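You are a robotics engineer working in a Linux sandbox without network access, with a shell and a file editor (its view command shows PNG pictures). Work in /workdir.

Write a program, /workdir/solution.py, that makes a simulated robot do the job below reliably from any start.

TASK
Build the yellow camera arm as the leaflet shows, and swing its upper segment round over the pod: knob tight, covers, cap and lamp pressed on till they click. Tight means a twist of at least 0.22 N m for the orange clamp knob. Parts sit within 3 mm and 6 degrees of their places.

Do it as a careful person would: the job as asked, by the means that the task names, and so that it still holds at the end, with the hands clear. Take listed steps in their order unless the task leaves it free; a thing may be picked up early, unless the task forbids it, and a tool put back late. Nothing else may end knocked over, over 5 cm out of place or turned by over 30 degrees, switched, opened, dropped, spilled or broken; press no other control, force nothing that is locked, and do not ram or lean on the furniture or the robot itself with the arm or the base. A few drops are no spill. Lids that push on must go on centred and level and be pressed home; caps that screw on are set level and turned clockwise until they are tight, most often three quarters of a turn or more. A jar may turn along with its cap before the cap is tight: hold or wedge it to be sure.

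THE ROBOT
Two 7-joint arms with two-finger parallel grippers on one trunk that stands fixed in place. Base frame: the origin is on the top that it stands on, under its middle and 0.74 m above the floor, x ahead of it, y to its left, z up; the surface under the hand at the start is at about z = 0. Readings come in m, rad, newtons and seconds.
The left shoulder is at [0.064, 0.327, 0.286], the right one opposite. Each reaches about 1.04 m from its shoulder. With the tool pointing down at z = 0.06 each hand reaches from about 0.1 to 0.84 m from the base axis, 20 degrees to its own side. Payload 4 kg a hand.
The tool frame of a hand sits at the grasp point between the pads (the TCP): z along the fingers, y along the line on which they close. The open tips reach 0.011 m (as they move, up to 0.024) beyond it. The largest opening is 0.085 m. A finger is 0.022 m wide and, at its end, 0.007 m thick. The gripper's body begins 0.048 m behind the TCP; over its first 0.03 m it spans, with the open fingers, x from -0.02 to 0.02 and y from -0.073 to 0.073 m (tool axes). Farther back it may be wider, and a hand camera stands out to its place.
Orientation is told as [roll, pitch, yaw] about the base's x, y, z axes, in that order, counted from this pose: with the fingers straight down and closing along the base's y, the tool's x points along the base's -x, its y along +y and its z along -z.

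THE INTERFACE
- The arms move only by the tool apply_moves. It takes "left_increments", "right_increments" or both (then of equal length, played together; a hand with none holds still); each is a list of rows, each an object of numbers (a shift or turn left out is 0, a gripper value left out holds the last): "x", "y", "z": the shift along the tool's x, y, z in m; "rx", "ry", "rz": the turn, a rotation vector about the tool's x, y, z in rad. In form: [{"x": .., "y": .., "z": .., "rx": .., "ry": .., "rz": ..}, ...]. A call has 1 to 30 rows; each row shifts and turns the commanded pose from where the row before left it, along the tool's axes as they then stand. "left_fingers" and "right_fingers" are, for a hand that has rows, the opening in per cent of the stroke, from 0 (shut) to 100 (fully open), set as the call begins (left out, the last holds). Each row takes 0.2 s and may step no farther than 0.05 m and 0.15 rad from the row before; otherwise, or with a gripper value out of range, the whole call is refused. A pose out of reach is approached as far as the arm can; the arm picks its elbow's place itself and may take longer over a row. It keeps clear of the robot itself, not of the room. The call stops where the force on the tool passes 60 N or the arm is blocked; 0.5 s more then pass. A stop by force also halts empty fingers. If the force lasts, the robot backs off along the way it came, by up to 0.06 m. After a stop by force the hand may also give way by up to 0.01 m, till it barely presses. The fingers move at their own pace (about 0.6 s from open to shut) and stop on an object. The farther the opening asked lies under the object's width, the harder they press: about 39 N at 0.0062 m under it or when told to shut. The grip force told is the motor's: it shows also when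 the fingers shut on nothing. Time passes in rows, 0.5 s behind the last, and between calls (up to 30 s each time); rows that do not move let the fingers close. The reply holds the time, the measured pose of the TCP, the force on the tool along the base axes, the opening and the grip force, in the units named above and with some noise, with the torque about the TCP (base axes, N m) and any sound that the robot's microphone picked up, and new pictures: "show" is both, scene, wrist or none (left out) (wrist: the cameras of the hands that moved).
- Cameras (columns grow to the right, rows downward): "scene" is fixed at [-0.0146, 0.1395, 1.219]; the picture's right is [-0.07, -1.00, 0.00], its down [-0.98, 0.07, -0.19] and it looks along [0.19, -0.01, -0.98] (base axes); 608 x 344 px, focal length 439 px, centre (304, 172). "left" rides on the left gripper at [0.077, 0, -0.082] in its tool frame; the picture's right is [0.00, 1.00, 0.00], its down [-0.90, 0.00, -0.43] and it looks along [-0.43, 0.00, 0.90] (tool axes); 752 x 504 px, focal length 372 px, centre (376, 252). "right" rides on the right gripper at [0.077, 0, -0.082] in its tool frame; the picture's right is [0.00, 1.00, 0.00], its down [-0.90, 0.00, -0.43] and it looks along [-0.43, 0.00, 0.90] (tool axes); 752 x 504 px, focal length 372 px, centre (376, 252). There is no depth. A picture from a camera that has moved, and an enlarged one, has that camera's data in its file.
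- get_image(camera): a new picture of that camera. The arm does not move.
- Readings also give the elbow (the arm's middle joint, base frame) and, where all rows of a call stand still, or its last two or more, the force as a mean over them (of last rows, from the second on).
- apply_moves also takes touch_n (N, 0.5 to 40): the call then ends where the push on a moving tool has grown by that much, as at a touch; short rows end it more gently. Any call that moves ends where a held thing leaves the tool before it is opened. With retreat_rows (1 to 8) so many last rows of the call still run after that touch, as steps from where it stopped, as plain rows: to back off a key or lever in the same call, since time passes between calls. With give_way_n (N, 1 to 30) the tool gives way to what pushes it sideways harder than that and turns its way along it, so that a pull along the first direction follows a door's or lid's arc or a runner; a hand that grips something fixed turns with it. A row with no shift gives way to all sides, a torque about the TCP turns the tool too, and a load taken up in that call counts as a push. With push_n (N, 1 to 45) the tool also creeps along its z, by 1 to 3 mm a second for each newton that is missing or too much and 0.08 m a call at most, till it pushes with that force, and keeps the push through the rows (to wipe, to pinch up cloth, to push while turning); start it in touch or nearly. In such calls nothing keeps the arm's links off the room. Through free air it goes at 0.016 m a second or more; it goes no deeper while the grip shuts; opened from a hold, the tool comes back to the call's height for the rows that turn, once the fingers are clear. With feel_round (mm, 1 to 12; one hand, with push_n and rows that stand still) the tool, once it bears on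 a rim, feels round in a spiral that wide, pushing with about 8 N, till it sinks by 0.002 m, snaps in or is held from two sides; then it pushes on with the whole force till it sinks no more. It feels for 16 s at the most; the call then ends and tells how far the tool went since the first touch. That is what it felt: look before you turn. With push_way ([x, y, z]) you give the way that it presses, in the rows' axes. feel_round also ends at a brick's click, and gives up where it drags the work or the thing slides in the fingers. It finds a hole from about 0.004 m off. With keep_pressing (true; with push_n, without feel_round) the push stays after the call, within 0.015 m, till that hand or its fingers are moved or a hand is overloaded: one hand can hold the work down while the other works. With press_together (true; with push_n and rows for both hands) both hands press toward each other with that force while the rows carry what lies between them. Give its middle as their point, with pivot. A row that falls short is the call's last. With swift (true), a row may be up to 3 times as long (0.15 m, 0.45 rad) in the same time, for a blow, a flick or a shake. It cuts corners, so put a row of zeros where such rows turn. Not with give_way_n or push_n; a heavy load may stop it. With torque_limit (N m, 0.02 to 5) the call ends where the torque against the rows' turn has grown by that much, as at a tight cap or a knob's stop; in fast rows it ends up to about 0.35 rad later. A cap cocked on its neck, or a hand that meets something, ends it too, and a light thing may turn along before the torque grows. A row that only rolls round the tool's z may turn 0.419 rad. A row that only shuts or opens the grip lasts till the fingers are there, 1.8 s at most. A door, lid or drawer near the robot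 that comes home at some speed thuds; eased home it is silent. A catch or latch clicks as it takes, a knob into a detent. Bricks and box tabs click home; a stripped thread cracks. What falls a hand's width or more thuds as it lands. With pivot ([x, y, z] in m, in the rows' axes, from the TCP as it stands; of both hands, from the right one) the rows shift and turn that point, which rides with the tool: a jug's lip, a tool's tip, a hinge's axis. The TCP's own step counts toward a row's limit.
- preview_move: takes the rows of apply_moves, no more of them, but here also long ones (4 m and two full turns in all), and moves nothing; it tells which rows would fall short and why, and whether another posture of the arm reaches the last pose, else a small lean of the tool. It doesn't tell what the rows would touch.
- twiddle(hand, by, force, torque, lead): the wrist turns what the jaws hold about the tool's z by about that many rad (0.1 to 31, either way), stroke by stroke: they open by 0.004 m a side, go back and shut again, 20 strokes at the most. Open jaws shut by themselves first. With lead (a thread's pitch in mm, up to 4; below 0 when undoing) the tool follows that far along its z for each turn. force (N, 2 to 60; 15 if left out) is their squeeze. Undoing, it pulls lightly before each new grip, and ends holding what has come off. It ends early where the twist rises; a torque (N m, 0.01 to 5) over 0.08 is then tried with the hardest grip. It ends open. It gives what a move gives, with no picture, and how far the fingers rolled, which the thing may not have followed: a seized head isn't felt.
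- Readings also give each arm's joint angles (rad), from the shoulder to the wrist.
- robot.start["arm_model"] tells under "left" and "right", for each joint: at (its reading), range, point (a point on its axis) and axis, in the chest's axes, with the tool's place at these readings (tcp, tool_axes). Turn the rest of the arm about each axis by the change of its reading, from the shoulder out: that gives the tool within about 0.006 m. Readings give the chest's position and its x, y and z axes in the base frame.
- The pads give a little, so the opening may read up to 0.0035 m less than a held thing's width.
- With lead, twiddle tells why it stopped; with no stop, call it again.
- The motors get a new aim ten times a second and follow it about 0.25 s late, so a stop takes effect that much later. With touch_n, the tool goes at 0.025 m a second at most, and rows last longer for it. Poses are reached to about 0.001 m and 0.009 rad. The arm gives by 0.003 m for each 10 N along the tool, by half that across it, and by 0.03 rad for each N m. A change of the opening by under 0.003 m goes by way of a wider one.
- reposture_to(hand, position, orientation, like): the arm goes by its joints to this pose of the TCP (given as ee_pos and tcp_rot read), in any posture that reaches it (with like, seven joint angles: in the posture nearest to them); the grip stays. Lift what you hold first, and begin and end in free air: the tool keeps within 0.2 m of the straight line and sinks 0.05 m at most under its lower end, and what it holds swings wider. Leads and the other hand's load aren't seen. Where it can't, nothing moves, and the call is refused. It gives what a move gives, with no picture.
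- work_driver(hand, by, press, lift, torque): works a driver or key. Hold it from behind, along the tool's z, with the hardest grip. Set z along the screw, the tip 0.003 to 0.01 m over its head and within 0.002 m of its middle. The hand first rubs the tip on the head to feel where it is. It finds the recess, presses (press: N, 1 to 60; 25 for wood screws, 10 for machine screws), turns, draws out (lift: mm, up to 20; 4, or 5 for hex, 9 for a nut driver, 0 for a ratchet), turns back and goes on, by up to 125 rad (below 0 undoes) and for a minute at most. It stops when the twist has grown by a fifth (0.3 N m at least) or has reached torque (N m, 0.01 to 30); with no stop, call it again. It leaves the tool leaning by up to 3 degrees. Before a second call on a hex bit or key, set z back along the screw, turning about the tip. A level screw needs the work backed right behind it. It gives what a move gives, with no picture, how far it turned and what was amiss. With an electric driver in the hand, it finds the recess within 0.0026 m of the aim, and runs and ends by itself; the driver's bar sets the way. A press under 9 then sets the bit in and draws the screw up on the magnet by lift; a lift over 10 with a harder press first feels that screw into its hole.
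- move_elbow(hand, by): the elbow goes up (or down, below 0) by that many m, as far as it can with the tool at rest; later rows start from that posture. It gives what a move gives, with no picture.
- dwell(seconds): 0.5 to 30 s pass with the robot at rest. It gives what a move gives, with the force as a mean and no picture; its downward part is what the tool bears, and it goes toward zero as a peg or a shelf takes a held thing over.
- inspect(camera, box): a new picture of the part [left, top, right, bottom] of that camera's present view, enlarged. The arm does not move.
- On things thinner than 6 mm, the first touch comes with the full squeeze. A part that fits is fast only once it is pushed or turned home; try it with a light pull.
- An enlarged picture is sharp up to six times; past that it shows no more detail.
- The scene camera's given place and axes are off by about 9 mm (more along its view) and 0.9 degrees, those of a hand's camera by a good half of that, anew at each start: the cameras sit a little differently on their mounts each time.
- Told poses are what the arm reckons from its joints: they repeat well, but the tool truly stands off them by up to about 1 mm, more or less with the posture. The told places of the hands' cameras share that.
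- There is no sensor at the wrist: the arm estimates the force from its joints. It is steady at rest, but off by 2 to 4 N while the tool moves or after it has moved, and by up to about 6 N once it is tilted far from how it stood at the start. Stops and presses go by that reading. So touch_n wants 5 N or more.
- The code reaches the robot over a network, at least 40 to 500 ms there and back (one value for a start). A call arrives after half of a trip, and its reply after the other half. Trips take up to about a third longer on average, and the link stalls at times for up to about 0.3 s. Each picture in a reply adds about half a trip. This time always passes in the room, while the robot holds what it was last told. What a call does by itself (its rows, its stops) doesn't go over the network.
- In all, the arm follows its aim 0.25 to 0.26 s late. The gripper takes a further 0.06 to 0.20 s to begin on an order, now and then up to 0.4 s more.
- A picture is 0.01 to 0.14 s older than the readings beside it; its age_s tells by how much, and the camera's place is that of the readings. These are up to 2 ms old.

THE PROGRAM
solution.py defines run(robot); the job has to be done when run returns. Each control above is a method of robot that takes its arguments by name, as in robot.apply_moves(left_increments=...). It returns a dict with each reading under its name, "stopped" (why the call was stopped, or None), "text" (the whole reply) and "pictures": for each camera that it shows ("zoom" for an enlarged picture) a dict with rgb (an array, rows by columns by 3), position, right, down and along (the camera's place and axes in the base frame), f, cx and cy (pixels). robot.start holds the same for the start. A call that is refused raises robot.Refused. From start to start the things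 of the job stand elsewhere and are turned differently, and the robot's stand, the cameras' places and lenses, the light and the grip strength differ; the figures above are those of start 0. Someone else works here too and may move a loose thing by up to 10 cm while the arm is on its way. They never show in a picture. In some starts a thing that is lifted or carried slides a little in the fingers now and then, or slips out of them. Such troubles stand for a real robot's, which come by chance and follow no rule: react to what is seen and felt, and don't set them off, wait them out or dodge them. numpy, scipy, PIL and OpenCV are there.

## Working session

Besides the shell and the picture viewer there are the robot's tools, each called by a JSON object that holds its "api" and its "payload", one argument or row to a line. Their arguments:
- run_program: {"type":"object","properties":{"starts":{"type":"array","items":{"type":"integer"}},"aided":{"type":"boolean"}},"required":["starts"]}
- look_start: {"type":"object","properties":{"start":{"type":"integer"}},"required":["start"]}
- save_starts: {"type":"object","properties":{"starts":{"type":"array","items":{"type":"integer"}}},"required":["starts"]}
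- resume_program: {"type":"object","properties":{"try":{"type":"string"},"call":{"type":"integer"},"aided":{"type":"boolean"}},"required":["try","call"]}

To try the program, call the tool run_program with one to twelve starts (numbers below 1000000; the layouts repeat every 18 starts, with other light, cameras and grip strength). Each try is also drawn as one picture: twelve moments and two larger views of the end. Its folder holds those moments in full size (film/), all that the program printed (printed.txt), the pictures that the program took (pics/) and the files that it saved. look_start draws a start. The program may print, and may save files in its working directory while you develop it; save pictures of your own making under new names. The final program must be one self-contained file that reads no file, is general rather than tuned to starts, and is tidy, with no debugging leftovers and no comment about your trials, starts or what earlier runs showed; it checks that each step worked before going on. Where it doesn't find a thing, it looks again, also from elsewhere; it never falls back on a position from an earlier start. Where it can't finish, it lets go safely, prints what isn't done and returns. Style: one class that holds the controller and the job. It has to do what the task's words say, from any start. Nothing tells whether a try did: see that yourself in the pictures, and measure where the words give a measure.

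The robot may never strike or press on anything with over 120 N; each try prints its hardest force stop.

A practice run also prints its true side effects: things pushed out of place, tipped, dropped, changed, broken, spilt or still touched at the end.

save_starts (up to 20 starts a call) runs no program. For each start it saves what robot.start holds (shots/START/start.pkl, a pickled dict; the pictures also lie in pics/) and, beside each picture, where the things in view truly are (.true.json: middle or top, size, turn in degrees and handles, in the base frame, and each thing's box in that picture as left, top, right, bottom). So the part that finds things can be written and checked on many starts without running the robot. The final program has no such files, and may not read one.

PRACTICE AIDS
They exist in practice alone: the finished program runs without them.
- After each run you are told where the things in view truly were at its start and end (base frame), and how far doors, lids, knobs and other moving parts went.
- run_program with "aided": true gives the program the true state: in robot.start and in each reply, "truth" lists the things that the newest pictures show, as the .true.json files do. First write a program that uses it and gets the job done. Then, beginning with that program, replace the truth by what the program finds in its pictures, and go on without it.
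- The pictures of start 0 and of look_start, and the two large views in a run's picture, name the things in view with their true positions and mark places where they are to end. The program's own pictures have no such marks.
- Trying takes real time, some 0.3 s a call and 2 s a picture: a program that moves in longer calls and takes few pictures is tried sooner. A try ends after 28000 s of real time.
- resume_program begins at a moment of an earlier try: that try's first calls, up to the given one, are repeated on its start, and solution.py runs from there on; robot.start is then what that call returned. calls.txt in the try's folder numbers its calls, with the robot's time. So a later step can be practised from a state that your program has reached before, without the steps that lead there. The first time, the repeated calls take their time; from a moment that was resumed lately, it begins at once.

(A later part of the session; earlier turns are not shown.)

```bash
cd /workdir/dev; cat src/50_finding*
```

```text
    # ---- Finding things

    @functools.cache
    def template(self, name, lean):
        """The edges of a resting thing from above, at the level where most of them lie."""
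        shape, rest = SHAPES[name], turn('y', lean * DEG)
        rest = shift(*-self.bounds(name, rest).mean(0)[:2], -self.lowest(name, rest)) @ rest
        edges = self.edges_from(np.array([0, 0, 0.3]), [(shape, rest)], 0.0015)
        near = np.exp(-((edges[:, 2] - edges[:, 2:3]) / 0.007) ** 2)
        best = np.argmax(near.sum(1) * (0.02 + edges[:, 2]) ** 0.3)
        reach = norm(edges[:, :2], axis=1).max()
        turned = lean % 180 or shape[0].core.any()
        yaws = np.arange(0, 180 if name in ('short', 'long') else 360, 7.5 if turned else 360) * DEG
        return Record(points=edges[:, :2] @ (1, 1j), values=-near[best] / near[best].sum() * np.exp(2j * heading(edges[:, 3:])),
                      level=edges[best, 2], rest=rest, reach=reach, cell=np.clip(reach / 20, 0.0017, 0.007), yaws=yaws)

    def candidates(self, view, name, lean=0, count=3, deck=None):
        """The poses in which the edges and the colour of a thing, at rest on the bench or a deck, suit a view best."""
        template, floor = self.template(name, lean), self.top_of(deck)
        colour = self.painted(view, self.colour_of(name, template.rest))
        cell, eye, level = template.cell, view.pose[:3, 3], floor + template.level
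        spots = self.on_level(view, np.argwhere(colour[::3, ::3])[:, ::-1] * 3, level)
        spots = spots[(norm(spots - eye, axis=1) < 1.7 * eye[2]) & self.in_sight(view, spots) & self.over(deck, spots), :2]
        if len(spots) < 4:
            return []
        low = spots.min(0) - 2 * template.reach
        size = [next_fast_len(int(span / cell)) for span in spots.max(0) + 2 * template.reach - low]
        points = np.dstack(np.broadcast_arrays(*np.meshgrid(*(a + cell * np.arange(n) for a, n in zip(low, size))), level))
        pixels, shown = self.pixels(view, points).astype('f4'), self.in_sight(view, points, 6)
        sharp = cv2.GaussianBlur(view.image, (0, 0), max(0.3, 0.4 * cell * view.f / (eye[2] - level)))
        flat, colour, mat, fresh = (cv2.remap(image, pixels, None, cv2.INTER_LINEAR)
                                    for image in (sharp, colour, self.painted(view, 'mat'), view.fresh))
        span = int(2 * template.reach / cell)
        weight = np.minimum(cv2.blur(colour * shown, (span, span)) / 0.04, 1) * (1 + cv2.blur(mat, (2 * span, 2 * span)))
        weight *= self.over(deck, points)
        field = fft2(self.edge_field(flat, 0.8) * shown * fresh)
        scores = []
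        for yaw in template.yaws:
            spots, mask = template.points * np.exp(1j * yaw) / cell, np.zeros(size[::-1], 'c8')
            np.add.at(mask, (np.round(spots.imag).astype(int) % size[1], np.round(spots.real).astype(int) % size[0]),
                      template.values * np.exp(2j * yaw))
            scores.append(ifft2(field * fft2(mask).conj()).real * weight)
        scores, found = np.array(scores), []
        while len(found) < count and scores.max() > 0.25:
            k, v, u = np.unravel_index(scores.argmax(), scores.shape)
            found.append(shift(*points[v, u, :2], floor) @ turn('z', template.yaws[k]) @ template.rest)
            scores[np.cos(template.yaws - template.yaws[k]) > -0.5, max(v - span // 3, 0):v + span // 3, max(u - span // 3, 0):u + span // 3] = 0
        return found

    def outline(self, view, name, pose):
        """The pixels that a thing covers, and the share of its edges that is in sight."""
        eye = carry(inv(pose), view.pose[:3, 3])[0]
        points = carry(pose, np.vstack([self.contours(s, eye, 0.004)[:, :3] for s in SHAPES[name] if not s.hollow]))
        mask = np.zeros(view.rgb.shape[:2], np.uint8)
        cv2.fillConvexPoly(mask, cv2.convexHull(np.round(self.pixels(view, points)).astype(np.int32)), 1)
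        return mask, self.in_sight(view, points).mean()

    def frame_of(self, name, pose):
        """A level frame in the middle of a thing, with x along its length."""
        return shift(*self.bounds(name, pose).mean(0)) @ turn('z', heading(pose[:, 2 * self.lies(pose) * (name != 'arm')]))

    @staticmethod
    def lies(pose):
        return int(abs(pose[2, 2]) < 0.7)

    @staticmethod
    def colour_of(name, pose):
        """The pod is as white as the washer but for its lid."""
        return 'washer' if name == 'pod' and pose[2, 2] < 0.7 else name

    def top_of(self, deck):
        """The height of the plate, of a segment of the yellow arm, or of the bench."""
        return self.poses[deck][2, 3] + SHAPES[deck][0].high if deck else 0.0

    def over(self, deck, points):
        if deck is None:
            return True
        s = SHAPES[deck][0]
        return norm(np.maximum(abs(carry(inv(self.poses[deck]), points) - s.at)[..., :2] - s.core, 0), axis=-1) < s.radius

    def floor_under(self, point):
        return max(self.top_of(deck) for deck in (None, *DECKS)
                   if deck is None or deck in self.poses and self.top_of(deck) < point[2] + 0.005 and self.over(deck, point))

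    def sighting(self, view, name, pose, depth=0):
        """Fits a thing that rests near this pose, and scores it by its edges, its colour and what is round it."""
        middle, bottom = self.bounds(name, pose).mean(0), self.lowest(name, pose)
        floor = bottom if depth else self.floor_under(middle)
        pose = shift(*(view.pose[:3, 3] - middle) * (floor - bottom) / (view.pose[2, 3] - middle[2])) @ pose
        spread, turned = 0.002 + 0.002 * (name == 'arm'), self.lies(pose) or SHAPES[name][0].core.any()
        found = self.fit([(view, [(SHAPES[name], pose)])], self.frame_of(name, pose),
                         (spread, spread, depth or 0.002 * self.lies(pose), 0, 0, 0.04 * turned),
                         self.others(name, middle) if depth else ())
        pose = found.move @ pose
        mask, shown = self.outline(view, name, pose)
        around = cv2.dilate(mask, np.ones((9, 9), np.uint8)) - mask
        colour = self.colour_of(name, pose)
        colour = min(1, cv2.mean(self.painted(view, colour), mask)[0] / COLOURS[colour].share)
        ground = max(cv2.mean(self.painted(view, 'arm' if floor > 0.05 else 'mat'), around)[0], 0.5 * (floor > 0))
        return Record(name=name, pose=pose, middle=self.bounds(name, pose).mean(0), askew=False,
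                      score=found.support * colour * shown * (0.5 + 0.5 * ground))

    def others(self, name, point):
        """The shapes and poses of the other things near a point."""
        poses = {**self.poses, **{arm.held: arm.pose @ arm.hold for arm in self.arms if arm.held}}
        return [(SHAPES[other], pose) for other, pose in poses.items() if other != name and norm(pose[:3, 3] - point) < 0.3]

    def refit(self, view, name, pose, spread, frame=None, within=1.0):
        """Fits one thing to a view; all the others near it only hide it."""
        frame = self.frame_of(name, pose) if frame is None else frame
        found = self.fit([(view, [(SHAPES[name], pose)])], frame, spread, self.others(name, frame[:3, 3]), within)
        found.pose = found.move @ pose
        return found

    def likeliest_rest(self, view, name, pose):
        """Of all the ways in which a part may rest where it was seen, the one that explains the most edges."""
        middle = self.bounds(name, pose).mean(0)
        spot = shift(*middle[:2], self.floor_under(middle)) @ turn('z', heading(pose[:, 0]))
        poses = [spot @ turn('z', yaw * DEG) @ self.template(name, lean).rest
                 for lean in (0, *TUMBLES[name]) for yaw in range(0, 360, 24 if lean % 180 else 360)]
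        fits = [self.refit(view, name, each, (0.004, 0.004, 0.001, 0, 0, 0.12 * self.lies(each) + 0.03 * (len(PARTS[name].turns) < 3)))
                for each in poses]
        return max(fits, key=lambda found: found.count * (found.support - 0.35)).pose

    def unexplained(self, view, name):
        """A view without the edges of all known things but one."""
        known = np.zeros(view.fresh.shape, 'f4')
        for other in self.poses.keys() - {name}:
            points = self.edges_from(view.pose[:3, 3], [(SHAPES[other], self.poses[other])], 0.002)[:, :3]
            columns, rows = np.round(self.pixels(view, points[self.in_sight(view, points)])).astype(int).T
            known[rows, columns] = 1
        return Record(**{**vars(view), 'fresh': 1 - cv2.dilate(known, cv2.getStructuringElement(cv2.MORPH_ELLIPSE, (7, 7)))})

    def place_of(self, name):
        return self.poses[PARTS[name].base] @ PARTS[name].place

    def at_place(self, name):
        """Whether a part stands upright in the mouth of its place, at whatever depth."""
        offset = (self.poses[name] - self.place_of(name))[:3, 3]
        return self.poses[name][2, 2] > 0.99 and norm(offset[:2]) < 0.005 and -0.005 < offset[2] < PARTS[name].entry

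    def yellow_patch(self, view):
        """The pixels of the largest yellow patch in a view, if it is larger than a drawing on the leaflet."""
        yellow = cv2.morphologyEx(self.painted(view, 'arm').astype(np.uint8), cv2.MORPH_OPEN, np.ones((5, 5), np.uint8))
        _, labels, figures, _ = cv2.connectedComponentsWithStats(cv2.morphologyEx(yellow, cv2.MORPH_CLOSE, np.ones((11, 11), np.uint8)))
        areas = figures[:, cv2.CC_STAT_AREA] * (np.arange(len(figures)) > 0)
        return (labels == areas.argmax()) & (areas.max() > (0.07 * view.f / view.pose[2, 3]) ** 2)

    def outline_fits(self, view, patch):
        """Poses of the yellow arm, tried from all sides, in which it covers a patch and little else; the best come first."""
        spots, eye = self.on_level(view, np.argwhere(patch)[::7, ::-1], 0.04), view.pose[:3, 3]
        along = np.linalg.svd(spots - spots.mean(0), full_matrices=False)[2][0]
        sight, nearness = spots.mean(0) - eye, 0.26 / np.ptp(spots @ along)
        grid = np.dstack(np.meshgrid(*(np.arange(0, count, 2) for count in patch.shape[::-1])))
        weights = self.in_sight(view, self.on_level(view, grid, 0.04)) * (1 - 2 * patch[::2, ::2].astype('f4'))
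        rims = [self.contours(s, np.ones(3), 0.006)[:, :3] for s in SHAPES['arm'] if not s.hollow]
        centred = shift(*-self.bounds('arm', np.eye(4)).mean(0))

        def pose_at(step, yaw, pitch, roll):
            middle = eye + sight * (np.clip(nearness * np.cos(pitch), 0.7, 1) + 0.06 * step[2])
            return shift(*middle) @ turn('z', heading(along) + yaw) @ turn('y', pitch) @ motion(step * (0.012, 0.012, 0, 0.3, 0.2, 0.1)) @ turn('x', roll) @ centred

        def misfit(*where):
            pose, covered = pose_at(*where), np.zeros(weights.shape, np.uint8)
            for rim in rims:
                cv2.fillConvexPoly(covered, cv2.convexHull(np.int32(8 * self.pixels(view, carry(pose, rim)))), 1, shift=4)
            return np.sum(weights * covered)

        fits = []
        for start in itertools.product((0, np.pi), (0, 35 * DEG, -35 * DEG), np.arange(0, 360, 30) * DEG):
            step = np.zeros(6)
            for size in (1, 0.5):
                step = minimize(misfit, step, start, 'Nelder-Mead', options=dict(initial_simplex=step + size * np.eye(7, 6), maxfev=200)).x
            fits.append((misfit(step, *start), pose_at(step, *start)))
        return [pose for _, pose in sorted(fits, key=lambda fit: fit[0])]

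    def fallen_arm(self, view):
        """Sightings of the yellow arm in any pose at all: it may lie overturned and lean on other things."""
        patch, seen = self.yellow_patch(view), []
        for pose in self.outline_fits(view, patch)[:16] if patch.any() else ():
            for share in (1, 1, 0.5):
                found = self.refit(view, 'arm', pose, share * ARM_ASKEW)
                pose = found.pose
            mask, shown = self.outline(view, 'arm', pose)
            seen.append(Record(name='arm', pose=pose, middle=self.bounds('arm', pose).mean(0), askew=True,
                               score=0.85 * found.support * shown * mask[patch].mean()))
        return seen

    def hung_up(self, view, name):
        """Sightings of a part that hangs askew in the mouth of its place, or lies across it."""
        seen, half = [], shift(z=min(self.bounds(name, np.eye(4)).mean(0)[2], 0.022))
        tilts = [turn('z', way * DEG) @ turn('y', lean * DEG) @ turn('z', -way * DEG)
                 for lean, step in ((22, 60), (55, 30))[:1 + (name == 'pod')] for way in range(0, 360, step)]
        for height, tilt in itertools.product(np.arange(0.003, PARTS[name].entry + 0.003, 0.01), tilts):
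            pose = shift(z=height) @ self.place_of(name) @ half @ tilt @ inv(half)
            for share in (1, 0.5):
                pose = self.refit(view, name, pose, share * PART_ASKEW).pose
            seen.append(self.sighting(view, name, pose, 0.001))
            seen[-1].askew, seen[-1].score = True, 0.9 * seen[-1].score
        return seen

    def hunt(self, view, name):
        """Sightings of a part that may have fallen: anyhow and anywhere within reach, or into its place."""
        masked, spec, spots = self.unexplained(view, name), PARTS[name], []
        seen = [self.sighting(masked, name, pose) for deck in (None, *self.poses.keys() & DECKS[1:])
                for lean in LEANS.get(name, (0,)) + TUMBLES.get(name, ())
                for pose in self.candidates(masked, name, lean, 2 if deck else 5, deck)]
        seen = [each for each in seen if self.thing_distance(self.arms[0], each.middle, self.loose, False) > 0
                and carry(inv(self.poses['rig']), each.middle)[0, 0] < 0.2]
        for each in sorted(seen, key=lambda sighting: -sighting.score):
            if name in TUMBLES and len(spots) < 3 and all(norm(each.middle - spot) > 0.025 for spot in spots):
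                spots.append(each.middle)
                seen.append(self.sighting(masked, name, self.likeliest_rest(masked, name, each.pose)))
        seen += [self.sighting(view, name, shift(z=height) @ self.place_of(name), 0.002)
                 for height in np.arange(spec.proud, spec.entry, 0.008)]
        if all(each.score < 0.6 for each in seen):
            seen += self.fallen_arm(view) if name == 'arm' else self.hung_up(view, name)
        for each in seen:
            each.score *= 0.75 ** sum(each.score < 0.6 and norm(each.middle - spot) < 0.025 for spot in self.failures)
        return seen

    def best_sightings(self):
        """For each loose thing its best sighting, where no better one of another thing has that spot."""
        best = {}
        for each in sorted(self.sightings, key=lambda sighting: -sighting.score):
            if each.name not in best and all(norm((each.middle - other.middle)[:2]) > 0.025 for other in best.values()):
                best[each.name] = each
        return best

    def askew(self, name):
        """Whether a thing was seen in none of its usual rests."""
        return name in self.loose and self.best_sightings()[name].askew

    def forget(self, name):
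        """Drops what was seen of a thing, and of anything on its spot."""
        middle = self.bounds(name, self.poses.pop(name)).mean(0)
        self.sightings = [each for each in self.sightings if each.name != name and norm((each.middle - middle)[:2]) > 0.025]
        self.last_seen[name] = middle
        self.loose.discard(name)

    def lose(self, name):
        self.forget(name)
        self.loose.add(name)

    def failure(self, name, what):
        """Loses a part, marks the spot as doubtful, and returns the error that tells why."""
        self.lose(name)
        self.failures.append(self.last_seen[name])
        return RuntimeError(f'the {name} {what}')

    def notice(self, view):
        """Notes the loose things that a view shows."""
        seen = [self.sighting(view, name, pose) for name in sorted(self.loose - self.last_seen.keys())
                for lean in LEANS.get(name, (0,)) for pose in self.candidates(view, name, lean)]
        seen = [each for each in seen if each.score > 0.38]
        seen += [each for name in self.loose & self.last_seen.keys() for each in self.hunt(view, name) if each.score > 0.3]
        self.sightings += seen
        self.poses = {name: pose for name, pose in self.poses.items() if name not in self.loose}
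        self.poses.update({name: each.pose for name, each in self.best_sightings().items()})
        self.chart(view, [each for each in seen if each.name in self.poses and norm(each.pose[:3, 3] - self.poses[each.name][:3, 3]) < 0.015])

    def chart(self, view, known):
        """Maps the bare mat behind the plate; from the first unknown thing backwards all counts as taken."""
        bare = self.painted(view, 'mat')
        for each in known:
            bare = np.maximum(bare, cv2.dilate(self.outline(view, each.name, each.pose)[0], np.ones((9, 9), np.uint8)))
        cells = carry(self.poses['rig'], REAR)
        shown = cv2.remap(bare, self.pixels(view, cells).astype('f4'), None, cv2.INTER_LINEAR)
        self.bare |= (shown > 0.5) & self.in_sight(view, cells)
        taken = cv2.morphologyEx((~self.bare).astype(np.uint8), cv2.MORPH_OPEN, np.ones((3, 3), np.uint8))
        self.clutter = CELL * (cv2.distanceTransform(1 - np.maximum.accumulate(taken), cv2.DIST_L2, 5) - 0.5)

    def view_at(self, point, distance, points=None):
        """Takes whichever empty hand suits best over a point and returns what it sees, if any gets there."""
        yaws, leans = np.meshgrid(np.arange(0, 360, 30) * DEG + self.random.uniform(0, 0.5), np.array([0, -14, -28, 15]) * DEG)
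        cameras = shift(*point) @ turn('z', yaws.ravel()) @ DOWN @ turn('x', leans.ravel() + 0.1) @ shift(z=-distance)
        sight = np.array([(*carry(LENS, np.array([0, 0, z]))[0], 0.03) for z in np.arange(0.12, distance - 0.12, 0.05)])
        options = []
        for arm in self.arms:
            q, slack = self.inverse(arm, cameras @ turn('x', -0.1) @ inv(LENS))
            usable = (slack > 0.1) & (self.clearance(arm, q, FULLY_OPEN, with_other=False) > 0.03) & (arm.held is None)
            blocked = np.clip(0.04 - self.clearance(arm, q, arm.width, sight.reshape(-1, 4)), 0, 0.05)
            costs = 0.4 * norm(q - arm.q, axis=1) + 3 * abs(leans.ravel() + 0.1) + 60 * blocked
            options += [(cost, arm, posture) for cost, posture in zip(costs[usable], q[usable])]
        if not options:
            return None
        _, arm, q = min(options, key=lambda option: option[0])
        self.travel(arm, q)
        if arm.width < FULLY_OPEN - 0.005:
            self.set_fingers(arm, FULLY_OPEN)
        return self.look(arm, points)

    def spot_rig(self, view):
        """Looks for the rig in one view and notes it if it shows clearly."""
        for pose in self.candidates(view, 'rig'):
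            found = self.fit([(view, [(SHAPES['rig'], pose)])], pose @ shift(-0.05, -0.1), (0.004, 0.004, 0, 0, 0, 0.03))
            if found.support > 0.65 and found.count > 300:
                self.poses['rig'] = found.move @ pose
                return True
        return False

    def find_rig(self):
        """Calibrates the cameras and finds the rig, turning the hands about where they are if need be."""
        for arm in self.arms:
            arm.first_view = self.view_of(arm, self.robot.start['pictures'][arm.side])
            self.calibrate(arm, arm.first_view)
        if any(self.spot_rig(arm.first_view) for arm in self.arms):
            return
        for roll in (0, 1.5, -1.5):
            for arm in self.arms:
                self.go(arm, self.tucked(arm.q[0], roll))
                view = self.look(arm)
                self.calibrate(arm, view)
                if self.spot_rig(view):
                    return
        raise RuntimeError('the base plate is not in sight')

    def look_over(self, spot, distance=0.42):
        """Looks down on a spot, and notes what is there."""
        view = self.view_at(spot, distance)
        if view is not None:
            self.notice(view)

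    def search(self, name):
        """Looks about till a loose thing shows clearly, beginning round the spot where it was last."""
        spots, near = carry(self.poses['rig'], SURVEY), self.last_seen.get(name)
        if near is not None:
            spots = np.array([near * (1, 1, 0), *spots[np.argsort(norm(spots - near, axis=1))]])
        for count, spot in enumerate([*spots, *spots + self.random.uniform(-0.12, 0.12, spots.shape) * (1, 1, 0)]):
            best = self.best_sightings().get(name)
            if best and best.score > (0.55 if count < 2 else 0.45 if count < 6 else 0.3):
                return
            self.look_over(spot)

    def survey(self):
        """Finds the rig, then the parts and whatever else stands on the bench."""
        self.find_rig()
        for arm in self.arms:
            self.notice(arm.first_view)
        for spot in carry(self.poses['rig'], SURVEY):
            self.look_over(spot)
        for name in PARTS:
            self.search(name)
        return True
```

```bash
cd /workdir/dev; cat src/60_handling*
```

```text
    # ---- Choosing grasps

    @staticmethod
    def bounds(name, pose):
        """The corners of the box round a part."""
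        low = np.min([s.at + (*-s.core - s.radius, s.low) for s in SHAPES[name]], 0)
        high = np.max([s.at + (*s.core + s.radius, s.high) for s in SHAPES[name]], 0)
        return carry(pose, np.stack(np.meshgrid(*zip(low, high)), -1).reshape(-1, 3))

    @staticmethod
    def lowest(name, pose):
        """The height of a part's lowest point."""
        up = pose[2, :3]
        return pose[2, 3] + min(up @ s.at - abs(up[:2]) @ s.core + (s.profile @ (-norm(up[:2]), up[2])).min()
                                for s in SHAPES[name] if not s.hollow)

    def on_side(self, name):
        """Whether this is the yellow arm, lying so that the fingers have to close across both its segments."""
        return name == 'arm' and abs(self.poses[name][2, 1]) > 0.7

    def grasps(self, name, tilt, direct):
        """Tool poses that take a part from where it is, with the pads square to it."""
        pose, spec = self.poses[name], PARTS[name]
        drop = 0.0035 + 0.0075 * (np.cos(tilt) + abs(np.sin(tilt)))
        places = [spec.along] if direct else spec.along + np.unique(np.linspace(-0.7, 0.7, 5) * SHAPES[name][0].core[0])
        upright = pose[2, 2] > 0.7
        middles = (pose @ shift(places, 0, spec.tips if upright else spec.pinch))[:, None, :3, 3]
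        rise = drop if upright else np.maximum(self.lowest(name, pose) + 0.0015 + drop - middles[..., 2], 0.008 * (name == 'arm'))
        count = 2 if self.lies(pose) else max(len(spec.turns), 2 - direct)
        lines = (pose @ turn('x', self.on_side(name) * np.pi / 2) @ turn('z', np.arange(count) * 2 * np.pi / count))[:, :3, 1]
        frames = turn('z', heading(lines) - np.pi / 2) @ turn('x', np.arcsin(lines[:, 2]))
        slopes = np.arctan((frames[:, :, 2] @ pose[:, 0]) / (frames[:, :, 0] @ pose[:, 0])) if name == 'arm' else 0
        tools = frames @ turn('y', -slopes) @ shift(z=rise) @ DOWN @ turn('y', tilt)
        return (shift(*np.moveaxis(middles, -1, 0)) @ tools @ shift(z=0.011 - fingertip(spec.width))).reshape(-1, 4, 4)

    def skewed(self, tools, yaw, roll, opening, floor):
        """Tool poses turned about the upright and rolled sideways at the TCP, and kept above a floor."""
        level = shift(*tools[:, :3, 3].T) @ turn('z', heading(tools[:, :, 1]))
        tools = level @ turn('z', yaw) @ turn('y', roll) @ inv(level) @ tools
        balls = self.hand_balls(opening)
        return shift(z=np.maximum(floor + 0.0005 - (carry(tools, balls[:, :3])[..., 2] - balls[:, 3]).min(1), 0)) @ tools

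    @staticmethod
    def leans_in_reach(name, hold):
        """The leans at which a part can be set down from this hold, before hand or camera meet the bench."""
        leans = np.array(LEANS.get(name, (0,)) + TIPPING.get(name, ()) + TUMBLES.get(name, ())) * DEG
        leans = np.concatenate([leans, -leans])
        tilts = np.arctan2(hold[0, 2], -hold[2, 2]) + leans
        return leans[(tilts < 62 * DEG) & (tilts > -53 * DEG)]

    def rate(self, arm, ways, width, skip):
        """Postures along ways (rows of poses that begin in the tightest place), and what each way costs."""
        q, slack = self.inverse(arm, ways.reshape(-1, 4, 4))
        q, slack = q.reshape(*ways.shape[:2], 7), slack.reshape(ways.shape[:2]).min(1)
        costs = np.full(len(ways), np.inf)
        usable = (slack > 0.06) & (abs(np.diff(q, axis=1)).max((1, 2)) < 1.2)
        if usable.any():
            clear = self.clearance(arm, q[usable].reshape(-1, 7), width, skip=skip, with_other=False)
            clear = clear.reshape(-1, ways.shape[1])
            tight = np.clip(1 - clear[:, 1:].min(1) / 0.009, 0, None)
            costs[usable] = np.where(clear.min(1) > -0.0003, 6 * tight ** 2 + 8 * np.maximum(0.22 - slack[usable], 0), np.inf)
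        return q, costs + 0.05 * norm(q[:, -1] - arm.q, axis=1) + 4 * np.maximum(q[:, 0, 0] - 1.6, 0) + 0.3 * arm.parked

    @staticmethod
    def cheapest(options):
        return min((option for option in options if option.cost < np.inf), key=lambda option: option.cost, default=None)

    @staticmethod
    def pick_ways(tools):
        """For each grasp the poses back along the fingers to where the hand looks, and the one that lifts."""
        back = tools[:, None] @ shift(z=[0, -0.008, -0.03, -0.075])
        return np.concatenate([back, shift(z=0.06) @ tools[:, None]], 1)

    def best_place(self, arm, name, hold):
        """The cheapest way down to a part's place; it ends above and aside, where the camera sees past the part."""
        spec, options = PARTS[name], []
        tools = shift(z=spec.drop) @ self.poses[spec.base] @ spec.place @ spec.turns @ inv(hold)
        away = self.poses['rig'][:3, 0] if name == 'arm' else tools[:, :3, 0] * (1, 1, 0)
        for aside, high in ((-0.08, 0.035), (0.08, 0.035), (0, 0.035)) if name == 'arm' else ((-0.02, 0.035), (-0.02, 0.075)):
            ways = shift(z=np.array([0, 0, 0.5, 1, 1]) * (spec.entry - spec.drop) + (0, 0.008, 0.004, 0.01, high)) @ tools[:, None]
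            ways[:, -1, :3, 3] += aside * away
            q, costs = self.rate(arm, ways, spec.width + 0.008, {name})
            shut = self.clearance(arm, q[:, 0], spec.width, None, {name}, with_other=False)
            room = self.clearance(arm, q[:, -1], spec.width, self.load_balls(name, hold), {name}, with_other=False)
            usable = (shut > -0.0015) & (room > 0.004) & (abs(hold[1, 2]) < 0.2) & (name != 'knob' or hold[2, 2] < -0.98)
            costs += 3 * (1 + tools[:, 2, 2]) + np.where(usable, len(options), np.inf)
            options.append(Record(cost=costs.min(), way=ways[costs.argmin()], q=q[costs.argmin()]))
            if options[-1].cost < 1 + len(options):
                break
        return min(options, key=lambda option: option.cost)

    def plan(self, name, direct, skew=(0, 0)):
        """The cheapest way for a hand to take a part: `direct` to its place, or to set it down in a better way.

        The more tries have failed, the more the choice is left to chance, so that they are not just repeated.
        """
        pose, width, options = self.poses[name], PARTS[name].width + 0.01 * self.on_side(name), []
        opening = min(width / np.cos(skew[0]) + 0.022 * abs(np.tan(skew[0])) + 0.014, FULLY_OPEN)
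        for tilt in TILTS[:3 if name == 'arm' else 8 - direct]:
            tools = self.grasps(name, tilt, direct)
            holds = inv(tools) @ pose
            ways = self.pick_ways(self.skewed(tools, *skew, opening, self.lowest(name, pose)))
            offsets = carry(inv(holds), np.zeros(3))[:, 0, 0] - PARTS[name].along
            drags = 1.2 * offsets * (name == 'arm') * (abs(offsets) > 0.02)
            ways[:, -1, :2, 3] += np.outer(drags, pose[:2, 0])
            leans = 0 if direct or name not in TUMBLES else np.array([min(abs(self.leans_in_reach(name, hold)), default=np.inf) for hold in holds])
            for arm in self.arms:
                q, costs = self.rate(arm, ways, opening, {name})
                costs += 2 * np.arccos(np.clip(-tools[:, 2, 2], -1, 1)) + 10 * leans + 30 * abs(offsets)
                costs += self.random.uniform(0, max(0, len(self.failures) - 1), len(costs))
                for i in np.argsort(costs)[:1 if len(ways) > 2 else 2]:
                    if costs[i] < min([np.inf] + [option.cost for option in options]):
                        cost = costs[i] + (self.best_place(arm, name, holds[i]).cost if direct else 0)
                        options.append(Record(arm=arm, way=ways[i], q=q[i], cost=cost, hold=holds[i], opening=opening,
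                                              direct=direct, drag=drags[i]))
        return self.cheapest(options)

    def free_spot(self, arm):
        """A way to set the held part down on the mat, if possible such that it can be taken to its place next.

        An overturned yellow arm is let go on its edge, from where it tips a quarter turn towards upright.
        """
        name, count = arm.held, 6000
        if name == 'arm':
            roll = np.arctan2(-arm.hold[2, 1], -arm.hold[2, 2])
            rests = turn('x', [roll - np.clip(roll, -53 * DEG, 53 * DEG)])
        else:
            rests = turn('y', [*self.leans_in_reach(name, arm.hold)] or [0]) @ turn('z', np.pi / 2 - heading(arm.hold[1]))
        rests = [shift(z=-self.lowest(name, rest)) @ rest for rest in rests]
        spots = self.poses['rig'] @ shift(*self.random.uniform(*MAT, (count, 2)).T)
        poses = spots @ turn('z', self.random.uniform(-np.pi, np.pi, count)) @ self.random.choice(rests, count)
        balls = self.load_balls(name, np.eye(4))
        centres = carry(poses, balls[:, :3])
        room = (self.thing_distance(arm, centres, (), False) - balls[:, 3]).min(1)
        spots = carry(inv(self.poses['rig']), centres)[..., :2]
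        room = np.minimum(room, 0.04) * np.all((spots > MAT[0] + balls[:, 3:]) & (spots < MAT[1] - balls[:, 3:]), (1, 2))
        poses = poses[np.argsort(-room, kind='stable')[:min(900, np.sum(room > 0.015))]]
        opening = max(PARTS[name].width, arm.width) + 0.014
        ways = self.pick_ways(self.skewed(poses @ inv(arm.hold), 0, 0, opening, 0))
        q, costs = self.rate(arm, ways, opening, ())
        costs += 200 * ((ways[:, 0] @ arm.hold)[:, 2, 3] - poses[:, 2, 3])
        costs += 3 * (1 + ways[:, 0, 2, 2]) + 10 * np.arccos(np.clip(poses[:, 2, 2], -1, 1)) * (name in TUMBLES)
        options = []
        for i in np.argsort(costs + self.random.uniform(0, 2, len(costs)))[:min(200, np.sum(costs < np.inf))]:
            self.poses[name] = poses[i]
            onward = self.plan(name, True) or self.plan(name, False)
            detour = 0 if onward and onward.direct else 20 + 8 * bool(onward and onward.arm is arm)
            options.append(Record(way=ways[i], q=q[i], cost=costs[i] + (onward.cost + detour if onward else 60)))
            if len(options) > 15 and min(option.cost for option in options) < 20:
                break
        self.poses.pop(name, None)
        return self.cheapest(options)

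    # ---- Handling parts

    @staticmethod
    def abreast(arm, pose):
        """A pose raised or lowered to the tool's present height."""
        return shift(z=arm.pose[2, 3] - pose[2, 3]) @ pose

    def set_fingers(self, arm, opening):
        return self.play(arm, [np.zeros(6)], opening=opening)

    def confirm(self, view, name, spread):
        """Corrects the pose of a loose part from a close view, and returns the correction."""
        found = self.refit(view, name, self.poses[name], spread)
        if found.support < 0.33:
            raise self.failure(name, 'is not where it was seen')
        sunk = max(0, -self.lowest(name, found.pose))
        sight = view.pose[:3, 3] - self.bounds(name, found.pose).mean(0)
        move = shift(*sight * sunk / sight[2]) @ found.move
        self.poses[name] = move @ self.poses[name]
        return move

    def examine(self, name):
        """Finds a loose part, looks closely if it lies on its side or may have fallen, and returns the doubt about its pose."""
        if name in self.loose:
            self.search(name)
        if name not in self.poses:
            raise RuntimeError(f'the {name} is not in sight')
        if self.askew(name):
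            self.look_over(self.best_sightings()[name].middle, 0.42 if name == 'arm' else 0.24)
        if self.askew(name):
            return ARM_ASKEW if name == 'arm' else PART_ASKEW
        corners = self.bounds(name, self.poses[name])
        tumbled = name in TUMBLES and name in self.last_seen and not self.at_place(name)
        view = None
        if tumbled or self.lies(self.poses[name]) or self.at_place(name):
            view = self.view_at(corners.mean(0), 0.24, corners + 0.3 * (corners - corners.mean(0)))
        if view and self.at_place(name):
            self.confirm(view, name, (0.002, 0.002, 0.003, 0, 0, 0.03 * (len(PARTS[name].turns) < 3)))
        if view and tumbled:
            self.poses[name] = self.likeliest_rest(view, name, self.poses[name])
        if not self.lies(self.poses[name]):
            return 0.003, 0.003, 0, 0, 0, 0.03 * (len(PARTS[name].turns) < 3)
        if not view:
            return 0.003, 0.003, 0.003, 0, 0.06, 0.05
        self.confirm(view, name, (0.003, 0.003, 0.003, 0, 0.06, 0.05))
        return 0.001, 0.001, 0.003, 0, 0.06, 0.02

    def fetch(self, name, spread):
        """Takes a loose part; returns the arm, which notes how often it may try the part's place.

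        Where the yellow arm can't be gripped in its middle, it is not lifted but drawn along the bench.
        """
        spec = PARTS[name]
        plan = self.plan(name, True) or next(filter(None, (self.plan(name, False, skew) for skew in SKEWS)), None)
        if plan is None:
            raise self.failure(name, 'is out of reach')
        arm = plan.arm
        self.set_fingers(arm, plan.opening)
        self.travel(arm, plan.q[3])
        tool = self.confirm(self.look(arm, self.bounds(name, self.poses[name])), name, spread) @ plan.way[0]
        self.glide(arm, tool @ shift(z=-0.02))
        self.glide(arm, tool, pace=0.006, touch_n=8)
        if norm(arm.pose[:3, 3] - tool[:3, 3]) < 0.004:
            self.set_fingers(arm, spec.shut_to)
        if arm.grip < 1 or not spec.width - 0.004 < arm.width < plan.opening - 0.01:
            self.set_fingers(arm, plan.opening)
            self.glide(arm, plan.way[3], pace=0.02)
            raise self.failure(name, 'was missed')
        arm.held, arm.hold = name, inv(arm.pose) @ tool @ plan.hold
        arm.hold[1, 3] -= carry(arm.hold, np.array([spec.along, 0, spec.pinch]))[0, 1]
        arm.tries, self.heard = 2 * plan.direct, ''
        self.forget(name)
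        if plan.drag:
            self.glide(arm, shift(z=0.002) @ self.abreast(arm, plan.way[-1]), pace=0.005, touch_n=15)
            self.let_go(arm, shift(z=0.06) @ arm.pose)
            self.lose(name)
            return None
        self.glide(arm, shift(z=0.06) @ arm.pose, pace=0.02)
        return arm

    def check_hold(self, arm, view):
        """Measures how the held part sits in the fingers; returns how far that is from what was thought."""
        pose, pads = arm.pose @ arm.hold, arm.pose @ shift(z=0.012)
        found = self.refit(view, arm.held, pose, (0.0015, 0.0007, 0.001, 0.004, 0.03, 0.004), pads)
        if found.support < 0.55:
            wide = self.refit(view, arm.held, pose, (0.005, 0.0007, 0.005, 0, 0.15, 0), pads)
            wide = self.refit(view, arm.held, wide.pose, (0.0015, 0.0007, 0.002, 0.004, 0.04, 0.004), pads)
            found = wide if wide.support > found.support + 0.08 else found
        if found.support > 0.35:
            arm.hold = inv(arm.pose) @ found.pose
        return norm(self.bounds(arm.held, arm.pose @ arm.hold) - self.bounds(arm.held, pose), axis=1).max()

    def let_go(self, arm, *way):
        """Opens the fingers and draws the hand back through these poses; the part is taken to stay as it is."""
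        name, arm.held = arm.held, None
        self.poses[name] = arm.pose @ arm.hold
        self.set_fingers(arm, max(PARTS[name].width, arm.width) + 0.01)
        self.glide(arm, *way, pace=0.015)

    def set_down(self, arm):
        """Puts the held part on a free spot of the mat."""
        name = arm.held
        self.check_hold(arm, self.look(arm, self.bounds(name, arm.pose @ arm.hold)))
        spot = self.free_spot(arm)
        if spot is None:
            raise RuntimeError(f'there is no spot to set the {name} down')
        self.travel(arm, spot.q[-1])
        self.glide(arm, shift(z=0.015) @ spot.way[0], pace=0.02)
        self.glide(arm, shift(z=-0.002) @ spot.way[0], pace=0.003, touch_n=6)
        self.let_go(arm, spot.way[3 if name == 'arm' else 4])
        self.lose(name)

    def push(self, arm, force, **options):
        return self.play(arm, [np.zeros(6)] * 8, push_n=force, push_way=(-arm.pose[2, :3]).tolist(), **options)

    def seat(self, arm, tool):
        """Lowers the held part till the tool has this pose, by feel if need be; returns the height that is left.

        Each new touch starts from where the last one left the hand, so the part slides down a chamfer. The
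        yellow arm is held far from its bore and would bind on the post, unless its elbow end is kept up.
        """
        name, spec = arm.held, PARTS[arm.held]
        entry, aim = spec.entry - spec.drop, tool
        for first in (True, False, False, False):
            bore = aim @ arm.hold @ shift(BORE)
            aim = bore @ turn('y', 1.1 * DEG * (name == 'arm')) @ inv(bore) @ aim
            if first:
                self.glide(arm, self.abreast(arm, aim), shift(z=entry + 0.006) @ aim, pace=0.015)
            self.glide(arm, self.abreast(arm, aim), shift(z=0 if spec.drop else -0.003) @ aim, pace=0.003, touch_n=10)
            gap = (arm.pose @ inv(tool) @ bore)[2, 3] - bore[2, 3] if name == 'arm' else arm.pose[2, 3] - tool[2, 3]
            if gap < spec.proud + 0.002:
                return gap
            aim = shift(z=-gap) @ arm.pose
        if name != 'arm':
            self.push(arm, 15, feel_round=3)
            gap = arm.pose[2, 3] - tool[2, 3]
        return gap

    def click_home(self, arm):
        """Pushes harder and harder till the click is heard."""
        for force in (13, 17, 22, 28, 35):
            if 'snap' not in self.heard:
                self.push(arm, force)
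        return 'snap' in self.heard

    def press(self, name, goal):
        """Presses a part that stands proud of its place home with the fingertips; returns the hand."""
        spec, top = PARTS[name], PRESS_SPOTS[name]
        tilts, yaws = (grid.ravel() for grid in np.meshgrid(TILTS[:3], np.arange(0, 360, 30) * DEG))
        tools = goal @ shift(top[0], 0, top[1] + 0.011 * abs(np.sin(tilts))) @ turn('z', yaws) @ DOWN @ turn('y', tilts) @ shift(z=-fingertip(top[2]))
        ways = shift(z=np.array([0.003, 0.012, spec.entry + 0.01, spec.entry + 0.04])) @ tools[:, None]
        options = []
        for arm in self.arms:
            q, costs = self.rate(arm, ways, top[2], {name, 'lower', 'upper'})
            costs += 5 * abs(tilts)
            options.append(Record(arm=arm, cost=costs.min(), way=ways[costs.argmin()], q=q[costs.argmin()]))
        plan = self.cheapest(options)
        if plan is None:
            raise RuntimeError(f'no hand can press on the {name}')
        arm = plan.arm
        self.travel(arm, plan.q[-1])
        self.set_fingers(arm, top[2])
        self.glide(arm, shift(z=self.poses[name][2, 3] - goal[2, 3]) @ plan.way[1], pace=0.01)
        self.glide(arm, shift(z=-0.006) @ plan.way[0], pace=0.003, touch_n=10)
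        clicked = name not in CLICKING or self.click_home(arm)
        for force in (20, 35):
            if arm.pose[2, 3] > plan.way[0][2, 3] - 0.001:
                self.push(arm, force)
        self.glide(arm, plan.way[-1], pace=0.015)
        self.set_fingers(arm, spec.width + 0.01)
        if not clicked:
            raise self.failure(name, 'did not click')
        return arm

    def put(self, arm):
        """Takes the held part over its place, measures both there, and puts it in."""
        name, spec = arm.held, PARTS[arm.held]
        for _ in range(3):
            place = self.best_place(arm, name, arm.hold)
            if place.cost == np.inf:
                raise RuntimeError(f'the {name} sits badly in the fingers')
            self.travel(arm, place.q[-1])
            goal = shift(z=-spec.drop) @ place.way[0] @ arm.hold
            mouth = shift(*carry(goal, np.array([BORE * (name == 'arm'), 0, spec.entry]))[0])
            view = self.look(arm, np.vstack([self.bounds(name, arm.pose @ arm.hold), self.bounds(name, goal), mouth[:3, 3]]))
            if self.check_hold(arm, view) < 0.006:
                break
        base = self.refit(view, spec.base, self.poses[spec.base], (0.002, 0.002, 0.0007, 0, 0, 0.003), mouth, 0.09)
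        if base.support > 0.4:
            self.poses[spec.base], goal = base.pose, base.move @ goal
        gap = self.seat(arm, shift(z=spec.drop) @ goal @ inv(arm.hold))
        above = shift(z=place.way[-1, 2, 3] - arm.pose[2, 3]) @ arm.pose
        if gap > (0.04 if name == 'arm' else spec.proud + 0.003):
            self.glide(arm, above, pace=0.01)
            raise RuntimeError(f'the {name} did not go in')
        home = self.click_home(arm) if name in CLICKING else gap < spec.proud + 0.003
        if name == 'knob':
            self.poses[name], arm.held = arm.pose @ arm.hold, None
            self.tighten(arm, goal, spec.proud)
        else:
            self.let_go(arm, above, place.way[-1])
        self.check_place(arm if home else self.press(name, goal), name, goal)

    def check_place(self, arm, name, goal):
        """Makes sure that a part that was let go sits in its place; looks from elsewhere if this hand can't tell."""
        corners = self.bounds(name, goal)
        self.poses[name] = goal
        for distance in (0, 0.17, 0.24)[arm is None:]:
            view = self.view_at(corners.mean(0), distance, corners) if distance else self.look(arm, corners)
            found = view and self.refit(view, name, goal, (0.001, 0.001, 0.003, 0, 0, 0.01 * (len(PARTS[name].turns) < 3)))
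            if found and found.support > 0.42 and abs(found.step[2]) < 0.004:
                self.poses[name] = shift(z=-found.step[2]) @ found.pose
                return
        raise self.failure(name, 'does not show in its place')

    def tighten(self, arm, goal, height):
        """Screws the knob down from this height in strokes, where the hand has room to turn, till it bears the twist.

        Where it binds long before the end of its thread, it is gripped level anew and tried again.
        """
        name = 'knob'
        tool = shift(*goal[:3, 3]) @ shift(z=PARTS[name].tips + fingertip(PARTS[name].width)) @ turn('z', heading(arm.pose[:, 0])) @ DOWN
        self.set_fingers(arm, 0.056)
        rolls = np.arange(-60, 61) / 10
        q, slack = self.inverse(arm, tool @ turn('z', rolls))
        barred = np.nonzero((slack < 0.1) | (self.clearance(arm, q, arm.width, skip={name}) < 0.003))[0]
        first, last = rolls[max([0, *barred[barred < 60] + 1])], rolls[min([120, *barred[barred > 60] - 1])]
        stroke = np.clip(last - first - 0.6, 0.5, 2.4)
        first, roll, turned, stops = (first + last - stroke) / 2, 0.0, 0.0, 0
        for _ in range(int(90 / stroke)):
            lifted = shift(z=max(0.001, height - turned * PITCH / (2 * np.pi))) @ tool
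            self.glide(arm, *lifted @ turn('z', np.linspace(roll, first, 3)[1:]))
            reply = self.call('twiddle', hand=arm.side, by=float(stroke), force=20, torque=0.32, lead=PITCH / MM)
            roll, turned = first + stroke, turned + reply.get('fingers rolled', 0)
            stops = stops + 1 if reply['stopped'] else 0
            if stops >= (1 if turned > 25 else 4):
                break
        self.set_fingers(arm, 0.056)
        self.glide(arm, shift(z=0.06) @ arm.pose, pace=0.015)
        if 'torque' not in str(reply['stopped']):
            raise self.failure(name, 'did not get tight')
```

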